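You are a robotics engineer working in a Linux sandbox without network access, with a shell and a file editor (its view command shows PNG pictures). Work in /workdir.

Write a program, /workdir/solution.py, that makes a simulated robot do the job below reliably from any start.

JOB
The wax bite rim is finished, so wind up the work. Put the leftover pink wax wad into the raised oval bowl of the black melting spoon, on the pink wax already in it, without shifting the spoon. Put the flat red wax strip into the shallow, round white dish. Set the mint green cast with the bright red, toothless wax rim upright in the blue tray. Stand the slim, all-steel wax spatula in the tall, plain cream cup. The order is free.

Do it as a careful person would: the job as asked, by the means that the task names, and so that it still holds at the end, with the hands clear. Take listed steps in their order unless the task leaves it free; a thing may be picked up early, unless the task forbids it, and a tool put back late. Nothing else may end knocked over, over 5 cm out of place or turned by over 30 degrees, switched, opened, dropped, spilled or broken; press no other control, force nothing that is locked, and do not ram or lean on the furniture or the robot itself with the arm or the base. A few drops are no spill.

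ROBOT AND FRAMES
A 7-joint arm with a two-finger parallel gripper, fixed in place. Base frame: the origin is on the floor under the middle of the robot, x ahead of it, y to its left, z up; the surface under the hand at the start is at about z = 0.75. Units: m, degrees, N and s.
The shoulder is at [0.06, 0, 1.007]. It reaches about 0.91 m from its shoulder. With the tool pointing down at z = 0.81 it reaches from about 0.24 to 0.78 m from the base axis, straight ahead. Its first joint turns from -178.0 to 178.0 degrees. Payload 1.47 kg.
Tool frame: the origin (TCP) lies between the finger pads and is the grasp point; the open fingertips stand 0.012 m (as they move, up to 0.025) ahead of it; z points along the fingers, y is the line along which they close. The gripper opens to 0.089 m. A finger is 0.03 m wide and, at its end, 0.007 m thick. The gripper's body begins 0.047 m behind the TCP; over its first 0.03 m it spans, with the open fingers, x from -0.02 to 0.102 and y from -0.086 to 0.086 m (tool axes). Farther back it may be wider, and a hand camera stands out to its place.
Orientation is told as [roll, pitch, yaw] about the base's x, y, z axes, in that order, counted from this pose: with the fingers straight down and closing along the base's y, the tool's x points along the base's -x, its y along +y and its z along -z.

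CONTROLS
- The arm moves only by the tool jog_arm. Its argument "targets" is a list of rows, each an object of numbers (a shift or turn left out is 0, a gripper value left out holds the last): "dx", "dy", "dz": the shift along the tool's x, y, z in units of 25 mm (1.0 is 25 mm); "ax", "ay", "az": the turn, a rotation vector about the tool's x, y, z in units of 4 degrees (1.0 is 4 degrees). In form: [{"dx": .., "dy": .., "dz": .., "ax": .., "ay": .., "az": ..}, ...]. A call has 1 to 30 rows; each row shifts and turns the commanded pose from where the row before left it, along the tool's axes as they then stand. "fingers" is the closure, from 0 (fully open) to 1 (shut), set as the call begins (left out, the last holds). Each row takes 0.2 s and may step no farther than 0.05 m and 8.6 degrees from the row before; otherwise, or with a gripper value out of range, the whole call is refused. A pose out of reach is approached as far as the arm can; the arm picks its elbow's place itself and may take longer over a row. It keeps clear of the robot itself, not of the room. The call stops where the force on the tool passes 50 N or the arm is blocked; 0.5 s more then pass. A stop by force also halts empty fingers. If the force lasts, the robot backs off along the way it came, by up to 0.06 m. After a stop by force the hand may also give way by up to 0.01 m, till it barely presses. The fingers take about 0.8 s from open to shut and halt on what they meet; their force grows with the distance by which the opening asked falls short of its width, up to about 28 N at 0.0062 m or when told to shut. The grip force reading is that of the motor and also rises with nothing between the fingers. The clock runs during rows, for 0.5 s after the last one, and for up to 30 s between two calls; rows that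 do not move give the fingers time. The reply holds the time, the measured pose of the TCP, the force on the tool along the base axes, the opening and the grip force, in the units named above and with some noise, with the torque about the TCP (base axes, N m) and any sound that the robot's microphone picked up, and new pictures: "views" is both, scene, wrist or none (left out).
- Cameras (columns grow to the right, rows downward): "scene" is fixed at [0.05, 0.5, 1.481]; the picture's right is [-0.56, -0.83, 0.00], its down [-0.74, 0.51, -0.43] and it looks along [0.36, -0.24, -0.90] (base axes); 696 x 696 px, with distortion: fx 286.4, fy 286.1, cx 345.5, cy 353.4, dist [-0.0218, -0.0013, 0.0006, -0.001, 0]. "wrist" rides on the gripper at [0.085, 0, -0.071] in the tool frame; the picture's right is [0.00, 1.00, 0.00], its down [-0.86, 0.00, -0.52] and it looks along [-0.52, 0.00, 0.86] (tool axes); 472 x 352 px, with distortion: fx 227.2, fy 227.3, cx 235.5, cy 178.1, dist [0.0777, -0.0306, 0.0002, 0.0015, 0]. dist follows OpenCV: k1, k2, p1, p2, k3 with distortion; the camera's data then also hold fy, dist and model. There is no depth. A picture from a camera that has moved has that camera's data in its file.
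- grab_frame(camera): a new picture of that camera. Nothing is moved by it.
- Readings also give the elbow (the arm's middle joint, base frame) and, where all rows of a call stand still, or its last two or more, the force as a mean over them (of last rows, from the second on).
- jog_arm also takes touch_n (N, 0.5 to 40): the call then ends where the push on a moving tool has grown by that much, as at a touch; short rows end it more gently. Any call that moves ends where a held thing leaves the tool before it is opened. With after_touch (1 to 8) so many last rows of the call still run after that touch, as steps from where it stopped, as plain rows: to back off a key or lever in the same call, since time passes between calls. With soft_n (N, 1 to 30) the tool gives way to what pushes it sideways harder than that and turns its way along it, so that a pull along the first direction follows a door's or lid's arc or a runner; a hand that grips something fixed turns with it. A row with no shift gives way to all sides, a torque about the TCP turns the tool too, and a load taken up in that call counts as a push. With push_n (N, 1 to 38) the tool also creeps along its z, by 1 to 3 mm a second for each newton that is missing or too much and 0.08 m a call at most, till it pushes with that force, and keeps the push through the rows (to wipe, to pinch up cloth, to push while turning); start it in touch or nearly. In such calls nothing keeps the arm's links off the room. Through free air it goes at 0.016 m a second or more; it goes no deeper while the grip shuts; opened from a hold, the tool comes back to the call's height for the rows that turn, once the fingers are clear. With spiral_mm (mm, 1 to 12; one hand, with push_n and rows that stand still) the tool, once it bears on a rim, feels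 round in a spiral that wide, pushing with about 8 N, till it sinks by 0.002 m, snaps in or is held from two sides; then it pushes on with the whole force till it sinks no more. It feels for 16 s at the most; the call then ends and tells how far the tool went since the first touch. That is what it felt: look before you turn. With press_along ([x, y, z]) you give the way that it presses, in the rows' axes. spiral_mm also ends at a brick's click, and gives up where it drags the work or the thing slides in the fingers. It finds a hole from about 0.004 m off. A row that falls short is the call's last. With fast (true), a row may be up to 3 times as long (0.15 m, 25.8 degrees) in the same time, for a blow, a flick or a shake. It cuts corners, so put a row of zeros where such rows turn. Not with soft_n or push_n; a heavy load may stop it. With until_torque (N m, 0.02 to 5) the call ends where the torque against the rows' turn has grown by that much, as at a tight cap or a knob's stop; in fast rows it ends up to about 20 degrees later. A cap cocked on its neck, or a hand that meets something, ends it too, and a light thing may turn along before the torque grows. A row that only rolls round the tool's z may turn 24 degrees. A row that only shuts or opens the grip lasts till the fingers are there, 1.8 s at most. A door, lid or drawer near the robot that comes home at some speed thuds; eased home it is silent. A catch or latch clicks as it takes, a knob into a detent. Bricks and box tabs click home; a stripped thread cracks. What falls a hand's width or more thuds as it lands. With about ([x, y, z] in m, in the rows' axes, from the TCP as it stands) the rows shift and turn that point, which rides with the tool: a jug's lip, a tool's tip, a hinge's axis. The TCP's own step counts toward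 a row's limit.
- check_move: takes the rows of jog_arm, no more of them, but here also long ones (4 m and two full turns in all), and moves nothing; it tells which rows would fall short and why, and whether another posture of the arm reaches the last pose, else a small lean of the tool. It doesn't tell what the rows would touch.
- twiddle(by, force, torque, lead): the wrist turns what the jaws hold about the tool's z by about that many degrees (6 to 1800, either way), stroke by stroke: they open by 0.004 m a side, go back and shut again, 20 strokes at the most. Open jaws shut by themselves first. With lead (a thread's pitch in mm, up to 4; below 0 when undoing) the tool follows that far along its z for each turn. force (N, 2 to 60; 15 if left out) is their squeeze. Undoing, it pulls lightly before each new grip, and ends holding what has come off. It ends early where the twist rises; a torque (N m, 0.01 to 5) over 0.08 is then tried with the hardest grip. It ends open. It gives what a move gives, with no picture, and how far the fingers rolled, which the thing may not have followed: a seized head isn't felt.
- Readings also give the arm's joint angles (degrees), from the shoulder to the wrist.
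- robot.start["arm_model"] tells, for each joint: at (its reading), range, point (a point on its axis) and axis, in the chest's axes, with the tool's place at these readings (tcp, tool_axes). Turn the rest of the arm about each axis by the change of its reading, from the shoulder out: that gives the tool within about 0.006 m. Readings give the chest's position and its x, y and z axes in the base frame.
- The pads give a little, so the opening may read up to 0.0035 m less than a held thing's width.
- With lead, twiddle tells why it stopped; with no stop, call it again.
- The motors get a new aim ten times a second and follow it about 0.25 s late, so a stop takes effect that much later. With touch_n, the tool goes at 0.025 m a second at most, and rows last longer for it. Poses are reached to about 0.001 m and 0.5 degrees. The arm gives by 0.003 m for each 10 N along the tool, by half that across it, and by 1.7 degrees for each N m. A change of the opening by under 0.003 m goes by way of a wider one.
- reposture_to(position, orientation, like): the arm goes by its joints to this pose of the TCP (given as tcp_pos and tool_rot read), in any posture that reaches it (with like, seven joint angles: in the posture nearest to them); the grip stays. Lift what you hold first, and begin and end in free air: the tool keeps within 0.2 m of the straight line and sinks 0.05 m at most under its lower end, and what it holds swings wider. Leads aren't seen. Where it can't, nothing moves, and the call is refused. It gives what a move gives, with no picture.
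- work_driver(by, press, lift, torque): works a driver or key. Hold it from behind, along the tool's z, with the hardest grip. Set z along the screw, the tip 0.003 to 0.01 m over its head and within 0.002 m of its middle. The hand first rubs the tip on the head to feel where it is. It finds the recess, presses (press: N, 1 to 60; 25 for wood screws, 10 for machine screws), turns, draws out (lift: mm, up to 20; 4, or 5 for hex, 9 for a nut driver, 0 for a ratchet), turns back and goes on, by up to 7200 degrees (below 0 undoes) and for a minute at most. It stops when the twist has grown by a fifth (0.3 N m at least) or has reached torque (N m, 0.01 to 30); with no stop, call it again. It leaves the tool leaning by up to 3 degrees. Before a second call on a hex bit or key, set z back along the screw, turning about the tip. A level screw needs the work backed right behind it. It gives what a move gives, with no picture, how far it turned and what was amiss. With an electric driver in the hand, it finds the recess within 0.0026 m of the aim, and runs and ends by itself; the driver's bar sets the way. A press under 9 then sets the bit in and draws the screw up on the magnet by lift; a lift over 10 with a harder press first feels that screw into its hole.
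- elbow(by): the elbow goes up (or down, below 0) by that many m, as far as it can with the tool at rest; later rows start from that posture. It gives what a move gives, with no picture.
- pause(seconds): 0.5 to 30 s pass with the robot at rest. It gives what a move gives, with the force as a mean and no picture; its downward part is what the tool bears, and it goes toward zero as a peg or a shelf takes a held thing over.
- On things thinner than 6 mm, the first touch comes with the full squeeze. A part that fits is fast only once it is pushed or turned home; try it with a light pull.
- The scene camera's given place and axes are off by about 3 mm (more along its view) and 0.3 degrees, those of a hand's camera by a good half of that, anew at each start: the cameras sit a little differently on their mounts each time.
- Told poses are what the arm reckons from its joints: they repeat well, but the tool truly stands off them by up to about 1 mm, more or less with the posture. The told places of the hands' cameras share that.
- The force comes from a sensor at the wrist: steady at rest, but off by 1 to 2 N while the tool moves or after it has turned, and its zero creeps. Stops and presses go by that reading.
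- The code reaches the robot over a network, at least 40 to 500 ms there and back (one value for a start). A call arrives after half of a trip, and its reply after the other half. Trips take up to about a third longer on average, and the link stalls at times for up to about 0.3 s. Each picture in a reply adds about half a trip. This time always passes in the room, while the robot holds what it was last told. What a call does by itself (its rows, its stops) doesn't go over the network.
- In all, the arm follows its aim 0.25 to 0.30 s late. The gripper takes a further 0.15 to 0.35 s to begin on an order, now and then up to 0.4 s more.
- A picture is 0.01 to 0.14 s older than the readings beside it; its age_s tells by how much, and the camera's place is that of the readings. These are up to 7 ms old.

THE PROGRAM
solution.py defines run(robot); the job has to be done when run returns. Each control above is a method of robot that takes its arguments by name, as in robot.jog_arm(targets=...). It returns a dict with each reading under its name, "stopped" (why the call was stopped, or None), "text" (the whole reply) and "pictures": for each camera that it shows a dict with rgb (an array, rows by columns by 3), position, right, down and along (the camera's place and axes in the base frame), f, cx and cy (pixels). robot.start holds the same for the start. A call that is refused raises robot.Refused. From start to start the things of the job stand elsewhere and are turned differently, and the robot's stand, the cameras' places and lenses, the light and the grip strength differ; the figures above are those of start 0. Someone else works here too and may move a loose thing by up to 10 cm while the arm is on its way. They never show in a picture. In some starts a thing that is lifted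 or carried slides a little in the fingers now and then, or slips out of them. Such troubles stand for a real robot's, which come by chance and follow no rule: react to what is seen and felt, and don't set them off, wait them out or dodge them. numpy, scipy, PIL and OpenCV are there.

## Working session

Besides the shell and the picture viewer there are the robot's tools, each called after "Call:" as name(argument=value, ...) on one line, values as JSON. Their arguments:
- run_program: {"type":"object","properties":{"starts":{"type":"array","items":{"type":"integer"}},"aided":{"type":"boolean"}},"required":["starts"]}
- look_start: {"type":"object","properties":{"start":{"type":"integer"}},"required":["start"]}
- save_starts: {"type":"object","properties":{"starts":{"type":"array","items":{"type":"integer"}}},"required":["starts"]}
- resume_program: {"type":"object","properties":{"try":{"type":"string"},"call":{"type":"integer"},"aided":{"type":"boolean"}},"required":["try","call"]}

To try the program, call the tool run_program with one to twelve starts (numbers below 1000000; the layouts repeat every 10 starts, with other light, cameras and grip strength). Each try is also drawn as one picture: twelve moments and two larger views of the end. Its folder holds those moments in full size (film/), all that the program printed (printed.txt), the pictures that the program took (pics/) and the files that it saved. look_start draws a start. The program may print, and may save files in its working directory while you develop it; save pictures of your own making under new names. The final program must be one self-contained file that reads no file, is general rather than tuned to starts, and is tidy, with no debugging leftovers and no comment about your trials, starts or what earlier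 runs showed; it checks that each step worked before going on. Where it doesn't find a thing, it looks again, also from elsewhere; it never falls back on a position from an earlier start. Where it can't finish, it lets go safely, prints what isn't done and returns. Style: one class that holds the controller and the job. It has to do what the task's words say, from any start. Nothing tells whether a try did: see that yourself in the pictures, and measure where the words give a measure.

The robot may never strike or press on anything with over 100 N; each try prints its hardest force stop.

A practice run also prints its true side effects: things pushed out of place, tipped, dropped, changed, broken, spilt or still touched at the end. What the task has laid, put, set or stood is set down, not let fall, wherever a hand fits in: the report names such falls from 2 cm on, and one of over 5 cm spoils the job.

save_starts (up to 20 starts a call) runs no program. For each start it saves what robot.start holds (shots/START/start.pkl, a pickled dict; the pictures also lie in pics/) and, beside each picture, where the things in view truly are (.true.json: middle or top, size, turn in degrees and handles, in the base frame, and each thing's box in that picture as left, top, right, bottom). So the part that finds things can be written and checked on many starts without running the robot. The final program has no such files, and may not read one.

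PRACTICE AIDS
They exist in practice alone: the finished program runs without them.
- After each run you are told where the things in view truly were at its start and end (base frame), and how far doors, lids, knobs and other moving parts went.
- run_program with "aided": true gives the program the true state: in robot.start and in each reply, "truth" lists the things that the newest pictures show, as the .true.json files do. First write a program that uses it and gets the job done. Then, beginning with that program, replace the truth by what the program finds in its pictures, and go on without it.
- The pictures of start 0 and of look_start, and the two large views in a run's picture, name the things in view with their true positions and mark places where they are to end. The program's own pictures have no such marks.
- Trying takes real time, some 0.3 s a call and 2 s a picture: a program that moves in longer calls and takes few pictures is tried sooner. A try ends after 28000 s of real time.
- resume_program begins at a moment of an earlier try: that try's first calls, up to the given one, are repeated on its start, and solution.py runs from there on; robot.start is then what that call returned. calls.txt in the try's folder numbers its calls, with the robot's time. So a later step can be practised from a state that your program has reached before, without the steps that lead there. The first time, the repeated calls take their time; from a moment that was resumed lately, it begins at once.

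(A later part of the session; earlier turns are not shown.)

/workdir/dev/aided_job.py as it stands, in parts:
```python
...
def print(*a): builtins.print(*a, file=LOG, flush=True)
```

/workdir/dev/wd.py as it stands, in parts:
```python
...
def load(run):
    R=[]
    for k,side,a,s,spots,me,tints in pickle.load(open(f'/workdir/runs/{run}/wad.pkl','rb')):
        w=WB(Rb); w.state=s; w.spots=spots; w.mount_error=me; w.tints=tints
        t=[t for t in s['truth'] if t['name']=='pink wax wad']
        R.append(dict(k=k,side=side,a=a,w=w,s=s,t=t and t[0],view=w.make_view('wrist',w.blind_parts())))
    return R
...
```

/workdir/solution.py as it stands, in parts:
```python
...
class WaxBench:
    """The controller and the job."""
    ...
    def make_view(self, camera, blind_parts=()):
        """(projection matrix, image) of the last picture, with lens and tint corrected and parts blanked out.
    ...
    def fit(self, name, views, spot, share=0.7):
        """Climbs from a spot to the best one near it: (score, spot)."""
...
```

Call:
run_program(starts=[22310,23321,24332,25343,26354,27365,28376,29387,30398,31409])

```text
start 22310: the program ran to its end; ended at 297 s after 164 calls; force stops 0; side effects: none; picture: runs/037_start22310/film.png
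truly, at the start (base frame, m): pink wax wad middle [0.216, 0.509, 0.76], turned -164.0 degrees; melting spoon bowl top [0.387, 0.282, 0.815], turned -45.0 degrees; red wax strip middle [0.53, 0.187, 0.752], turned -142.0 degrees; white plastic dish middle [0.222, 0.628, 0.758], turned -131.0 degrees; mint cast with wax rim middle [0.391, 0.453, 0.766], turned 59.0 degrees; finished tray top [0.018, 0.598, 0.754], turned 141.0 degrees; steel wax spatula middle [0.517, 0.339, 0.754], turned -21.0 degrees; instrument cup middle [0.361, 0.089, 0.798], turned -114.0 degrees; wax melting spoon middle [0.351, 0.313, 0.787], turned -45.0 degrees; beige note middle [0.452, 0.598, 1.012], turned -45.0 degrees; yellow note middle [0.37, 0.679, 1.027], turned -45.0 degrees; cream note middle [0.504, 0.536, 1.012], turned -45.0 degrees
truly, at the end (base frame, m): pink wax wad middle [0.387, 0.284, 0.828], turned -132.0 degrees; melting spoon bowl top [0.387, 0.282, 0.815], turned -45.0 degrees; red wax strip middle [0.221, 0.628, 0.756], turned -74.0 degrees; white plastic dish middle [0.222, 0.628, 0.758], turned -131.0 degrees; mint cast with wax rim middle [0.02, 0.599, 0.769], turned 51.0 degrees; finished tray top [0.018, 0.598, 0.754], turned 141.0 degrees; steel wax spatula middle [0.361, 0.074, 0.826], turned -88.0 degrees; instrument cup middle [0.361, 0.089, 0.798], turned -114.0 degrees; white note middle [0.656, 0.392, 1.012], turned -45.0 degrees; torch head middle [0.69, 0.23, 0.828], turned -45.0 degrees; wax melting spoon middle [0.351, 0.313, 0.787], turned -45.0 degrees; alcohol torch bottle middle [0.689, 0.231, 0.807], turned -45.0 degrees; cream note middle [0.504, 0.536, 1.012], turned -45.0 degrees; wick holder middle [0.554, 0.457, 0.777], turned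 -45.0 degrees; cream study cast middle [0.635, 0.549, 1.074], turned -31.0 degrees; beige note middle [0.452, 0.598, 1.012], turned -45.0 degrees
truly, parts that move: tooth case lid turns from 0 (shut) to 150 (open) degrees: -0 at the start, -0 to -0 on the way, -0 at the end; tooth case lid turns from 0 (shut) to 150 (open) degrees: -0 at the start, -0 to -0 on the way, -0 at the end; tooth case lid turns from 0 (shut) to 150 (open) degrees: -0 at the start, -0 to -0 on the way, -0 at the end

start 23321: the program ran to its end; ended at 374 s after 210 calls; force stops 0; side effects: none; picture: runs/037_start23321/film.png
truly, at the start (base frame, m): pink wax wad middle [0.209, 0.356, 0.76], turned 165.0 degrees; melting spoon bowl top [0.422, 0.388, 0.815], turned -45.0 degrees; red wax strip middle [0.331, 0.276, 0.752], turned 138.0 degrees; white plastic dish middle [0.178, 0.768, 0.758], turned -5.0 degrees; mint cast with wax rim middle [0.42, 0.618, 0.766], turned 147.0 degrees; finished tray top [0.028, 0.646, 0.754], turned -104.0 degrees; steel wax spatula middle [0.611, 0.482, 0.754], turned -137.0 degrees; instrument cup middle [0.502, 0.296, 0.798], turned 78.0 degrees
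truly, at the end (base frame, m): pink wax wad middle [0.423, 0.388, 0.828], turned -130.0 degrees; melting spoon bowl top [0.422, 0.388, 0.815], turned -45.0 degrees; red wax strip middle [0.177, 0.765, 0.756], turned -130.0 degrees; white plastic dish middle [0.178, 0.768, 0.758], turned -5.0 degrees; mint cast with wax rim middle [0.027, 0.645, 0.769], turned 166.0 degrees; finished tray top [0.028, 0.646, 0.754], turned -104.0 degrees; steel wax spatula middle [0.5, 0.31, 0.826], turned 103.0 degrees; instrument cup middle [0.502, 0.296, 0.798], turned 78.0 degrees; wax melting spoon middle [0.387, 0.419, 0.787], turned -45.0 degrees; torch head middle [0.725, 0.336, 0.828], turned -45.0 degrees; white note middle [0.691, 0.498, 1.012], turned -45.0 degrees; alcohol torch bottle middle [0.725, 0.337, 0.807], turned -45.0 degrees
truly, parts that move: tooth case lid turns from 0 (shut) to 150 (open) degrees: -0 at the start, -0 to -0 on the way, -0 at the end; tooth case lid turns from 0 (shut) to 150 (open) degrees: -0 at the start, -0 to -0 on the way, -0 at the end; tooth case lid turns from 0 (shut) to 150 (open) degrees: -0 at the start, -0 to -0 on the way, -0 at the end; tooth case lid turns from 0 (shut) to 150 (open) degrees: -0 at the start, -0 to -0 on the way, -0 at the end; tooth case lid turns from 0 (shut) to 150 (open) degrees: -0 at the start, -0 to -0 on the way, -0 at the end; lighter button slides from 0 (shut) to 4 (open) mm: -0 at the start, -0 to -0 on the way, -0 at the end; tooth case lid turns from 0 (shut) to 150 (open) degrees: -0 at the start, -0 to -0 on the way, -0 at the end; tooth case lid turns from 0 (shut) to 150 (open) degrees: -0 at the start, -0 to -0 on the way, -0 at the end
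Lost the hold on the strip; it will be taken up anew.

start 24332: the program ran to its end; ended at 331 s after 172 calls; force stops 0; side effects: none; picture: runs/037_start24332/film.png
truly, at the start (base frame, m): pink wax wad middle [0.326, 0.186, 0.76], turned 91.0 degrees; melting spoon bowl top [0.387, 0.352, 0.815], turned -45.0 degrees; red wax strip middle [0.226, 0.301, 0.752], turned 141.0 degrees; white plastic dish middle [0.146, 0.761, 0.758], turned 15.0 degrees; mint cast with wax rim middle [0.399, 0.601, 0.766], turned 0.0 degrees; finished tray top [0.117, 0.479, 0.754], turned 84.0 degrees; steel wax spatula middle [0.455, 0.455, 0.754], turned 133.0 degrees; instrument cup middle [0.426, 0.216, 0.798], turned -72.0 degrees; blue job tray middle [0.117, 0.479, 0.765], turned 84.0 degrees; wax melting spoon middle [0.351, 0.384, 0.787], turned -45.0 degrees; yellow note middle [0.371, 0.75, 1.027], turned -45.0 degrees
truly, at the end (base frame, m): pink wax wad middle [0.386, 0.352, 0.828], turned 46.0 degrees; melting spoon bowl top [0.387, 0.352, 0.815], turned -45.0 degrees; red wax strip middle [0.144, 0.753, 0.756], turned 84.0 degrees; white plastic dish middle [0.146, 0.761, 0.758], turned 15.0 degrees; mint cast with wax rim middle [0.12, 0.479, 0.769], turned -6.0 degrees; finished tray top [0.117, 0.479, 0.754], turned 84.0 degrees; steel wax spatula middle [0.481, 0.246, 0.826], turned 108.0 degrees; instrument cup middle [0.485, 0.232, 0.798], turned -71.0 degrees; torch head middle [0.69, 0.3, 0.828], turned -45.0 degrees; white note middle [0.656, 0.462, 1.012], turned -45.0 degrees; alcohol torch bottle middle [0.689, 0.301, 0.807], turned -45.0 degrees; wax melting spoon middle [0.351, 0.384, 0.787], turned -45.0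 degrees
truly, parts that move: tooth case lid turns from 0 (shut) to 150 (open) degrees: -0 at the start, -0 to -0 on the way, -0 at the end; tooth case lid turns from 0 (shut) to 150 (open) degrees: -0 at the start, -0 to -0 on the way, -0 at the end; tooth case lid turns from 0 (shut) to 150 (open) degrees: -0 at the start, -0 to -0 on the way, -0 at the end; tooth case lid turns from 0 (shut) to 150 (open) degrees: -0 at the start, -0 to -0 on the way, -0 at the end; tooth case lid turns from 0 (shut) to 150 (open) degrees: -0 at the start, -0 to -0 on the way, -0 at the end; tooth case lid turns from 0 (shut) to 150 (open) degrees: -0 at the start, -0 to -0 on the way, -0 at the end; tooth case lid turns from 0 (shut) to 150 (open) degrees: -0 at the start, -0 to -0 on the way, -0 at the end; tooth case lid turns from 0 (shut) to 150 (open) degrees: -0 at the start, -0 to -0 on the way, -0 at the end

start 25343: the program ran to its end; ended at 428 s after 213 calls; force stops 0; side effects: none; picture: runs/037_start25343/film.png
truly, at the start (base frame, m): pink wax wad middle [0.149, 0.301, 0.76], turned 55.0 degrees; melting spoon bowl top [0.387, 0.282, 0.815], turned -45.0 degrees; red wax strip middle [0.409, 0.145, 0.752], turned -120.0 degrees; white plastic dish middle [0.209, 0.672, 0.758], turned -11.0 degrees; mint cast with wax rim middle [0.407, 0.521, 0.766], turned 171.0 degrees; finished tray top [0.116, 0.45, 0.754], turned -170.0 degrees; steel wax spatula middle [0.474, 0.363, 0.754], turned 111.0 degrees; instrument cup middle [0.528, 0.189, 0.798], turned -121.0 degrees; cream note middle [0.504, 0.536, 1.012], turned -45.0 degrees; beige note middle [0.452, 0.598, 1.012], turned -45.0 degrees; wax melting spoon middle [0.351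, 0.313, 0.787], turned -45.0 degrees; yellow note middle [0.37, 0.679, 1.027], turned -45.0 degrees; white note middle [0.656, 0.392, 1.012], turned -45.0 degrees; blue job tray middle [0.116, 0.45, 0.765], turned -170.0 degrees; blue study cast middle [0.571, 0.613, 1.071], turned -43.0 degrees; yellow study cast middle [0.507, 0.677, 1.074], turned -55.0 degrees
truly, at the end (base frame, m): pink wax wad middle [0.385, 0.282, 0.828], turned 47.0 degrees; melting spoon bowl top [0.387, 0.282, 0.815], turned -45.0 degrees; red wax strip middle [0.208, 0.671, 0.756], turned -72.0 degrees; white plastic dish middle [0.209, 0.672, 0.758], turned -11.0 degrees; mint cast with wax rim middle [0.115, 0.449, 0.769], turned -81.0 degrees; finished tray top [0.116, 0.45, 0.754], turned -170.0 degrees; steel wax spatula middle [0.524, 0.203, 0.826], turned 94.0 degrees; instrument cup middle [0.528, 0.189, 0.798], turned -121.0 degrees; torch head middle [0.69, 0.23, 0.828], turned -45.0 degrees; white note middle [0.656, 0.392, 1.012], turned -45.0 degrees; alcohol torch bottle middle [0.689, 0.231, 0.807], turned -45.0 degrees; wax melting spoon middle [0.351, 0.313, 0.787], turned -45.0 degrees; cream note middle [0.504, 0.536, 1.012], turned -45.0 degrees; wax sheet box middle [0.778, 0.425, 1.073], turned -45.0 degrees; wax sheet box middle [0.778, 0.425, 1.101], turned -42.0 degrees; wick holder middle [0.554, 0.457, 0.777], turned -45.0 degrees
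truly, parts that move: tooth case lid turns from 0 (shut) to 150 (open) degrees: -0 at the start, -0 to -0 on the way, -0 at the end; tooth case lid turns from 0 (shut) to 150 (open) degrees: -0 at the start, -0 to -0 on the way, -0 at the end; tooth case lid turns from 0 (shut) to 150 (open) degrees: -0 at the start, -0 to -0 on the way, -0 at the end; tooth case lid turns from 0 (shut) to 150 (open) degrees: -0 at the start, -0 to -0 on the way, -0 at the end; tooth case lid turns from 0 (shut) to 150 (open) degrees: -0 at the start, -0 to -0 on the way, -0 at the end; tooth case lid turns from 0 (shut) to 150 (open) degrees: -0 at the start, -0 to -0 on the way, -0 at the end; tooth case lid turns from 0 (shut) to 150 (open) degrees: -0 at the start, -0 to -0 on the way, -0 at the end; tooth case lid turns from 0 (shut) to 150 (open) degrees: -0 at the start, -0 to -0 on the way, -0 at the end
Lost the hold on the cast; it will be taken up anew.

start 26354: the program ran to its end; ended at 336 s after 171 calls; force stops 0; side effects: none; picture: runs/037_start26354/film.png
truly, at the start (base frame, m): pink wax wad middle [0.346, 0.427, 0.76], turned -71.0 degrees; melting spoon bowl top [0.458, 0.282, 0.815], turned -45.0 degrees; red wax strip middle [0.44, 0.188, 0.752], turned -112.0 degrees; white plastic dish middle [0.275, 0.714, 0.758], turned 142.0 degrees; mint cast with wax rim middle [0.411, 0.547, 0.766], turned 73.0 degrees; finished tray top [0.124, 0.639, 0.754], turned 29.0 degrees; steel wax spatula middle [0.605, 0.301, 0.754], turned -57.0 degrees; instrument cup middle [0.498, 0.136, 0.798], turned 4.0 degrees; white note middle [0.727, 0.392, 1.012], turned -45.0 degrees; cream note middle [0.575, 0.536, 1.012], turned -45.0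 degrees; beige note middle [0.523, 0.598, 1.012], turned -45.0 degrees; cream study cast middle [0.705, 0.549, 1.074], turned -31.0 degrees; wax melting spoon middle [0.422, 0.313, 0.787], turned -45.0 degrees; blue study cast middle [0.641, 0.613, 1.071], turned -43.0 degrees; wax sheet box middle [0.848, 0.425, 1.101], turned -42.0 degrees; torch head middle [0.761, 0.23, 0.828], turned -45.0 degrees
truly, at the end (base frame, m): pink wax wad middle [0.46, 0.282, 0.828], turned -137.0 degrees; melting spoon bowl top [0.458, 0.282, 0.815], turned -45.0 degrees; red wax strip middle [0.274, 0.714, 0.756], turned -46.0 degrees; white plastic dish middle [0.275, 0.713, 0.758], turned 142.0 degrees; mint cast with wax rim middle [0.123, 0.639, 0.769], turned -152.0 degrees; finished tray top [0.124, 0.639, 0.754], turned 29.0 degrees; steel wax spatula middle [0.568, 0.201, 0.826], turned -100.0 degrees; instrument cup middle [0.567, 0.186, 0.798], turned 5.0 degrees; wax melting spoon middle [0.422, 0.313, 0.787], turned -45.0 degrees; torch head middle [0.761, 0.23, 0.828], turned -45.0 degrees; white note middle [0.727, 0.392, 1.012], turned -45.0 degrees; alcohol torch bottle middle [0.76, 0.231, 0.807], turned -45.0 degrees; cream note middle [0.575, 0.536, 1.012], turned -45.0 degrees
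truly, parts that move: tooth case lid turns from 0 (shut) to 150 (open) degrees: -0 at the start, -0 to -0 on the way, -0 at the end; tooth case lid turns from 0 (shut) to 150 (open) degrees: -0 at the start, -0 to -0 on the way, -0 at the end; tooth case lid turns from 0 (shut) to 150 (open) degrees: -0 at the start, -0 to -0 on the way, -0 at the end; tooth case lid turns from 0 (shut) to 150 (open) degrees: -0 at the start, -0 to -0 on the way, -0 at the end; tooth case lid turns from 0 (shut) to 150 (open) degrees: -0 at the start, -0 to -0 on the way, -0 at the end; tooth case lid turns from 0 (shut) to 150 (open) degrees: -0 at the start, -0 to -0 on the way, -0 at the end; tooth case lid turns from 0 (shut) to 150 (open) degrees: -0 at the start, -0 to -0 on the way, -0 at the end

start 27365: the program ran to its end; ended at 540 s after 255 calls; force stops 0; side effects: none; picture: runs/037_start27365/film.png
truly, at the start (base frame, m): pink wax wad middle [0.298, 0.51, 0.76], turned -51.0 degrees; melting spoon bowl top [0.422, 0.317, 0.815], turned -45.0 degrees; red wax strip middle [0.428, 0.393, 0.752], turned -64.0 degrees; white plastic dish middle [0.23, 0.717, 0.758], turned -97.0 degrees; mint cast with wax rim middle [0.419, 0.526, 0.766], turned 79.0 degrees; finished tray top [0.109, 0.518, 0.754], turned 34.0 degrees; steel wax spatula middle [0.526, 0.41, 0.754], turned 153.0 degrees; instrument cup middle [0.479, 0.234, 0.798], turned -135.0 degrees; wax melting spoon middle [0.387, 0.349, 0.787], turned -45.0 degrees; white note middle [0.691, 0.427, 1.012], turned -45.0 degrees; cream note middle [0.539, 0.571, 1.012], turned -45.0 degrees; beige note middle [0.488, 0.633, 1.012], turned -45.0 degrees; torch head middle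 [0.725, 0.265, 0.828], turned -45.0 degrees; wick holder middle [0.59, 0.492, 0.777], turned -45.0 degrees; oilcloth mat middle [0.533, 0.506, 0.75], turned -45.0 degrees; cream study cast middle [0.67, 0.585, 1.074], turned -31.0 degrees
truly, at the end (base frame, m): pink wax wad middle [0.422, 0.318, 0.828], turned -130.0 degrees; melting spoon bowl top [0.422, 0.317, 0.815], turned -45.0 degrees; red wax strip middle [0.23, 0.718, 0.756], turned -43.0 degrees; white plastic dish middle [0.23, 0.717, 0.758], turned -97.0 degrees; mint cast with wax rim middle [0.112, 0.517, 0.769], turned -147.0 degrees; finished tray top [0.109, 0.518, 0.754], turned 34.0 degrees; steel wax spatula middle [0.477, 0.249, 0.826], turned -81.0 degrees; instrument cup middle [0.479, 0.234, 0.798], turned -135.0 degrees; wax melting spoon middle [0.387, 0.349, 0.787], turned -45.0 degrees; white note middle [0.691, 0.427, 1.012], turned -45.0 degrees; torch head middle [0.725, 0.265, 0.828], turned -45.0 degrees; cream note middle [0.539, 0.571, 1.012], turned -45.0 degrees; alcohol torch bottle middle [0.725, 0.266, 0.807], turned -45.0 degrees; beige note middle [0.488, 0.633, 1.012], turned -45.0 degrees; wick holder middle [0.59, 0.492, 0.777], turned -45.0 degrees
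truly, parts that move: tooth case lid turns from 0 (shut) to 150 (open) degrees: -0 at the start, -0 to -0 on the way, -0 at the end; tooth case lid turns from 0 (shut) to 150 (open) degrees: -0 at the start, -0 to -0 on the way, -0 at the end; tooth case lid turns from 0 (shut) to 150 (open) degrees: -0 at the start, -0 to -0 on the way, -0 at the end; tooth case lid turns from 0 (shut) to 150 (open) degrees: -0 at the start, -0 to -0 on the way, -0 at the end; tooth case lid turns from 0 (shut) to 150 (open) degrees: -0 at the start, -0 to -0 on the way, -0 at the end; tooth case lid turns from 0 (shut) to 150 (open) degrees: -0 at the start, -0 to -0 on the way, -0 at the end
Lost the hold on the cast; it will be taken up anew.
Lost the hold on the cast; it will be taken up anew.

start 28376: the program ran to its end; ended at 369 s after 179 calls; force stops 0; side effects: none; picture: runs/037_start28376/film.png
truly, at the start (base frame, m): pink wax wad middle [0.264, 0.4, 0.76], turned 60.0 degrees; melting spoon bowl top [0.422, 0.317, 0.815], turned -45.0 degrees; red wax strip middle [0.305, 0.441, 0.752], turned -112.0 degrees; white plastic dish middle [0.22, 0.716, 0.758], turned -116.0 degrees; mint cast with wax rim middle [0.449, 0.505, 0.766], turned 28.0 degrees; finished tray top [0.116, 0.496, 0.754], turned -21.0 degrees; steel wax spatula middle [0.542, 0.363, 0.754], turned 125.0 degrees; instrument cup middle [0.424, 0.15, 0.798], turned 91.0 degrees; cream note middle [0.539, 0.571, 1.012], turned -45.0 degrees; beige note middle [0.488, 0.633, 1.012], turned -45.0 degrees; yellow note middle [0.406, 0.715, 1.027], turned -45.0 degrees; wax melting spoon middle [0.387, 0.349, 0.787], turned -45.0 degrees; white note middle [0.691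, 0.427, 1.012], turned -45.0 degrees; blue study cast middle [0.606, 0.649, 1.071], turned -43.0 degrees; cream study cast middle [0.67, 0.585, 1.074], turned -31.0 degrees; yellow study cast middle [0.542, 0.713, 1.074], turned -55.0 degrees
truly, at the end (base frame, m): pink wax wad middle [0.422, 0.318, 0.828], turned 49.0 degrees; melting spoon bowl top [0.422, 0.317, 0.815], turned -45.0 degrees; red wax strip middle [0.22, 0.717, 0.756], turned -102.0 degrees; white plastic dish middle [0.219, 0.717, 0.758], turned -116.0 degrees; mint cast with wax rim middle [0.118, 0.496, 0.769], turned -21.0 degrees; finished tray top [0.116, 0.496, 0.754], turned -21.0 degrees; steel wax spatula middle [0.43, 0.136, 0.826], turned 116.0 degrees; instrument cup middle [0.424, 0.15, 0.798], turned 91.0 degrees; wax melting spoon middle [0.387, 0.349, 0.787], turned -45.0 degrees; white note middle [0.691, 0.427, 1.012], turned -45.0 degrees; torch head middle [0.725, 0.265, 0.828], turned -45.0 degrees; cream note middle [0.539, 0.571, 1.012], turned -45.0 degrees; alcohol torch bottle middle [0.725, 0.266, 0.807], turned -45.0 degrees; beige note middle [0.488, 0.633, 1.012], turned -45.0 degrees; wick holder middle [0.59, 0.492, 0.777], turned -45.0 degrees
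truly, parts that move: tooth case lid turns from 0 (shut) to 150 (open) degrees: -0 at the start, -0 to -0 on the way, -0 at the end; tooth case lid turns from 0 (shut) to 150 (open) degrees: -0 at the start, -0 to -0 on the way, -0 at the end; tooth case lid turns from 0 (shut) to 150 (open) degrees: -0 at the start, -0 to -0 on the way, -0 at the end; tooth case lid turns from 0 (shut) to 150 (open) degrees: -0 at the start, -0 to -0 on the way, -0 at the end

start 29387: the program ran to its end; ended at 333 s after 166 calls; force stops 0; side effects: none; picture: runs/037_start29387/film.png
truly, at the start (base frame, m): pink wax wad middle [0.363, 0.269, 0.76], turned -74.0 degrees; melting spoon bowl top [0.523, -0.025, 0.815], turned -90.0 degrees; red wax strip middle [0.381, 0.067, 0.752], turned 93.0 degrees; white plastic dish middle [0.66, 0.386, 0.758], turned -123.0 degrees; mint cast with wax rim middle [0.672, 0.202, 0.766], turned -5.0 degrees; finished tray top [0.424, 0.458, 0.754], turned -100.0 degrees; steel wax spatula middle [0.63, -0.07, 0.754], turned -97.0 degrees; instrument cup middle [0.448, -0.158, 0.798], turned -102.0 degrees; wax melting spoon middle [0.52, 0.023, 0.787], turned -90.0 degrees; cream note middle [0.785, 0.072, 1.012], turned -90.0 degrees; white note middle [0.791, -0.137, 1.012], turned -90.0 degrees; beige note middle [0.793, 0.153, 1.012], turned -90.0 degrees; torch head middle [0.7, -0.276, 0.828], turned -90.0 degrees
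truly, at the end (base frame, m): pink wax wad middle [0.524, -0.023, 0.828], turned -176.0 degrees; melting spoon bowl top [0.523, -0.025, 0.815], turned -90.0 degrees; red wax strip middle [0.654, 0.382, 0.756], turned 33.0 degrees; white plastic dish middle [0.66, 0.386, 0.758], turned -123.0 degrees; mint cast with wax rim middle [0.425, 0.459, 0.769], turned 80.0 degrees; finished tray top [0.424, 0.458, 0.754], turned -100.0 degrees; steel wax spatula middle [0.445, -0.172, 0.826], turned -102.0 degrees; instrument cup middle [0.448, -0.158, 0.798], turned -102.0 degrees; white note middle [0.791, -0.137, 1.012], turned -90.0 degrees; wax melting spoon middle [0.52, 0.023, 0.787], turned -90.0 degrees; torch head middle [0.7, -0.276, 0.828], turned -90.0 degrees; cream note middle [0.785, 0.072, 1.012], turned -90.0 degrees; alcohol torch bottle middle [0.7, -0.275, 0.807], turned -90.0 degrees; beige note middle [0.793, 0.153, 1.012], turned -90.0 degrees; wick holder middle [0.765, -0.019, 0.777], turned -90.0 degrees; cream study cast middle [0.887, -0.011, 1.074], turned -76.0 degrees
truly, parts that move: tooth case lid turns from 0 (shut) to 150 (open) degrees: -0 at the start, -0 to -0 on the way, -0 at the end; tooth case lid turns from 0 (shut) to 150 (open) degrees: -0 at the start, -0 to -0 on the way, -0 at the end; tooth case lid turns from 0 (shut) to 150 (open) degrees: -0 at the start, -0 to -0 on the way, -0 at the end; tooth case lid turns from 0 (shut) to 150 (open) degrees: -0 at the start, -0 to -0 on the way, -0 at the end; tooth case lid turns from 0 (shut) to 150 (open) degrees: -0 at the start, -0 to -0 on the way, -0 at the end; tooth case lid turns from 0 (shut) to 150 (open) degrees: -0 at the start, -0 to -0 on the way, -0 at the end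; tooth case lid turns from 0 (shut) to 150 (open) degrees: -0 at the start, -0 to -0 on the way, -0 at the end

start 30398: the program ran to its end; ended at 303 s after 165 calls; force stops 0; side effects: none; picture: runs/037_start30398/film.png
truly, at the start (base frame, m): pink wax wad middle [0.359, 0.228, 0.76], turned 115.0 degrees; melting spoon bowl top [0.523, -0.075, 0.815], turned -90.0 degrees; red wax strip middle [0.366, -0.083, 0.752], turned 155.0 degrees; white plastic dish middle [0.632, 0.297, 0.758], turned 4.0 degrees; mint cast with wax rim middle [0.653, 0.104, 0.766], turned 53.0 degrees; finished tray top [0.455, 0.451, 0.754], turned -169.0 degrees; steel wax spatula middle [0.649, -0.126, 0.754], turned 94.0 degrees; instrument cup middle [0.534, -0.223, 0.798], turned 151.0 degrees
truly, at the end (base frame, m): pink wax wad middle [0.522, -0.073, 0.828], turned 3.0 degrees; melting spoon bowl top [0.523, -0.075, 0.815], turned -90.0 degrees; white plastic dish middle [0.632, 0.297, 0.758], turned 4.0 degrees; mint cast with wax rim middle [0.455, 0.45, 0.769], turned 101.0 degrees; finished tray top [0.455, 0.451, 0.754], turned -169.0 degrees; steel wax spatula middle [0.543, -0.212, 0.826], turned -132.0 degrees; instrument cup middle [0.534, -0.223, 0.798], turned 151.0 degrees; torch head middle [0.7, -0.326, 0.828], turned -90.0 degrees; white note middle [0.791, -0.187, 1.012], turned -90.0 degrees; wax melting spoon middle [0.52, -0.027, 0.787], turned -90.0 degrees; alcohol torch bottle middle [0.7, -0.325, 0.807], turned -90.0 degrees; cream note middle [0.785, 0.022, 1.012], turned -90.0 degrees
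truly, parts that move: tooth case lid turns from 0 (shut) to 150 (open) degrees: -0 at the start, -0 to -0 on the way, -0 at the end; tooth case lid turns from 0 (shut) to 150 (open) degrees: -0 at the start, -0 to -0 on the way, -0 at the end; tooth case lid turns from 0 (shut) to 150 (open) degrees: -0 at the start, -0 to -0 on the way, -0 at the end; tooth case lid turns from 0 (shut) to 150 (open) degrees: -0 at the start, -0 to -0 on the way, -0 at the end; tooth case lid turns from 0 (shut) to 150 (open) degrees: -0 at the start, -0 to -0 on the way, -0 at the end; tooth case lid turns from 0 (shut) to 150 (open) degrees: -0 at the start, -0 to -0 on the way, -0 at the end; tooth case lid turns from 0 (shut) to 150 (open) degrees: -0 at the start, -0 to -0 on the way, -0 at the end; tooth case lid turns from 0 (shut) to 150 (open) degrees: -0 at the start, -0 to -0 on the way, -0 at the end

start 31409: the program ran to its end; ended at 294 s after 160 calls; force stops 0; side effects: none; picture: runs/037_start31409/film.png
truly, at the start (base frame, m): pink wax wad middle [0.544, 0.256, 0.76], turned 119.0 degrees; melting spoon bowl top [0.493, 0.317, 0.815], turned -45.0 degrees; red wax strip middle [0.364, 0.46, 0.752], turned 161.0 degrees; white plastic dish middle [0.275, 0.703, 0.758], turned 131.0 degrees; mint cast with wax rim middle [0.519, 0.479, 0.766], turned -131.0 degrees; finished tray top [0.129, 0.6, 0.754], turned -93.0 degrees; steel wax spatula middle [0.638, 0.39, 0.754], turned 140.0 degrees; instrument cup middle [0.406, 0.219, 0.798], turned 127.0 degrees; wax melting spoon middle [0.457, 0.349, 0.787], turned -45.0 degrees; beige note middle [0.558, 0.633, 1.012], turned -45.0 degrees; yellow note middle [0.476, 0.715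, 1.027], turned -45.0 degrees
truly, at the end (base frame, m): pink wax wad middle [0.491, 0.321, 0.828], turned -128.0 degrees; melting spoon bowl top [0.493, 0.317, 0.815], turned -45.0 degrees; red wax strip middle [0.274, 0.703, 0.756], turned -167.0 degrees; white plastic dish middle [0.276, 0.703, 0.758], turned 131.0 degrees; mint cast with wax rim middle [0.131, 0.603, 0.769], turned -91.0 degrees; finished tray top [0.129, 0.6, 0.754], turned -93.0 degrees; steel wax spatula middle [0.419, 0.202, 0.831], turned 124.0 degrees; instrument cup middle [0.406, 0.219, 0.798], turned 127.0 degrees; wax melting spoon middle [0.457, 0.349, 0.787], turned -45.0 degrees; cream note middle [0.61, 0.571, 1.012], turned -45.0 degrees; white note middle [0.762, 0.427, 1.012], turned -45.0 degrees; beige note middle [0.558, 0.633, 1.012], turned -45.0 degrees
truly, parts that move: tooth case lid turns from 0 (shut) to 150 (open) degrees: -0 at the start, -0 to -0 on the way, -0 at the end; tooth case lid turns from 0 (shut) to 150 (open) degrees: -0 at the start, -0 to -0 on the way, -0 at the end; tooth case lid turns from 0 (shut) to 150 (open) degrees: -0 at the start, -0 to -0 on the way, -0 at the end; tooth case lid turns from 0 (shut) to 150 (open) degrees: -0 at the start, -0 to -0 on the way, -0 at the end; tooth case lid turns from 0 (shut) to 150 (open) degrees: -0 at the start, -0 to -0 on the way, -0 at the end; tooth case lid turns from 0 (shut) to 150 (open) degrees: -0 at the start, -0 to -0 on the way, -0 at the end; tooth case lid turns from 0 (shut) to 150 (open) degrees: -0 at the start, -0 to -0 on the way, -0 at the end
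```

```bash
cd /workdir/runs; cat > /tmp/m.py <<'E'
import cv2,glob,numpy as np
T=[]
for f in sorted(glob.glob('037_start30398/pics/*_wrist.png'))[-4:]:
    im=cv2.resize(cv2.imread(f),(354,264)); cv2.putText(im,'30398 '+f[-13:-10],(2,14),0,.5,(0,255,255),2); T.append(im)
cv2.imwrite('/tmp/m30398.png',np.hstack(T))
E
python3 /tmp/m.py; cd /workdir; cat > /tmp/c.py <<'E'
import sys,glob,json,cv2,numpy as np
sys.dont_write_bytecode=True
sys.path.insert(0,'/workdir'); import solution as S
for run,a,b in (('24332',(.426,.216),(.485,.232)),('26354',(.498,.136),(.567,.186))):
    w=S.WaxBench.__new__(S.WaxBench); w.tints={'wrist':0.}; w.mount_error=np.zeros(3); out=[]
    for f in sorted(glob.glob(f'runs/037_start{run}/pics/*_wrist.png')):
        p=json.load(open(f[:-3]+'json')); p['rgb']=cv2.imread(f)[...,::-1]
        w.state=dict(pictures={'wrist':p},tool_rot=[0,0,0],tcp_pos=[0,0,0]); v=w.make_view('wrist')
        s=[w.fit('cup',[v],np.array([*q,0.]))[0] for q in (a,b)]
        if max(s)>.65: out.append((f[-13:-10],'old' if s[0]>s[1] else 'new',np.round(p['position'],2).tolist()))
    i=[o[1] for o in out].index('new'); print(run,'last at old place',out[i-1],'first at new place',out[i])
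E
OMP_NUM_THREADS=1 python3 /tmp/c.py; cmp solution.py dev/v14/solution.py && echo same; grep -n "open(\|pickle\|truth\|print(" solution.py
```

```text
24332 last at old place ('111', 'old', [0.43, 0.18, 1.09]) first at new place ('155', 'new', [0.38, 0.36, 1.06])
26354 last at old place ('020', 'old', [0.41, 0.35, 1.05]) first at new place ('069', 'new', [0.5, 0.1, 1.09])
same
429:        print(f"Lost the hold on the {self.load}; it will be taken up anew.")
1572:            print("A call was refused:", refusal)
1577:                print(f"Not done: the {name} was not seen in the {spec['goal']}.")
```

View /tmp/m30398.png

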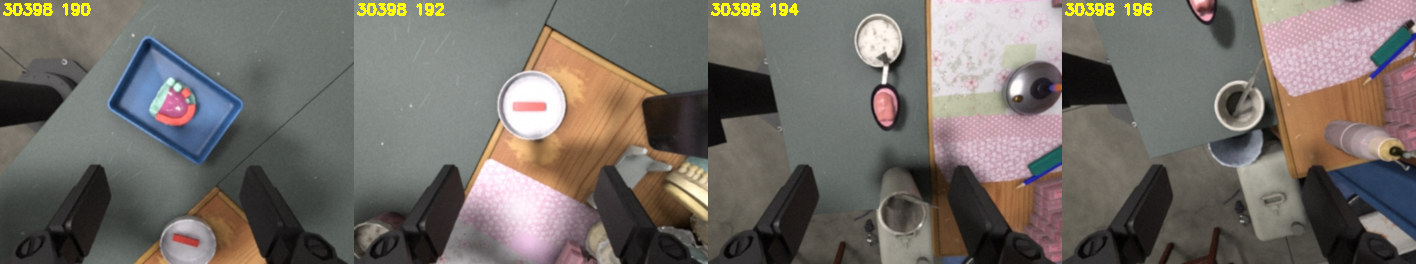

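```bash
cd /workdir && cmp solution.py dev/v14/solution.py && echo identical && python3 -m py_compile solution.py && echo compiles && wc -l solution.py && grep -nE "truth|open\(|pickle|imwrite|imread" solution.py | head
```

```text
identical
compiles
1581 solution.py
```

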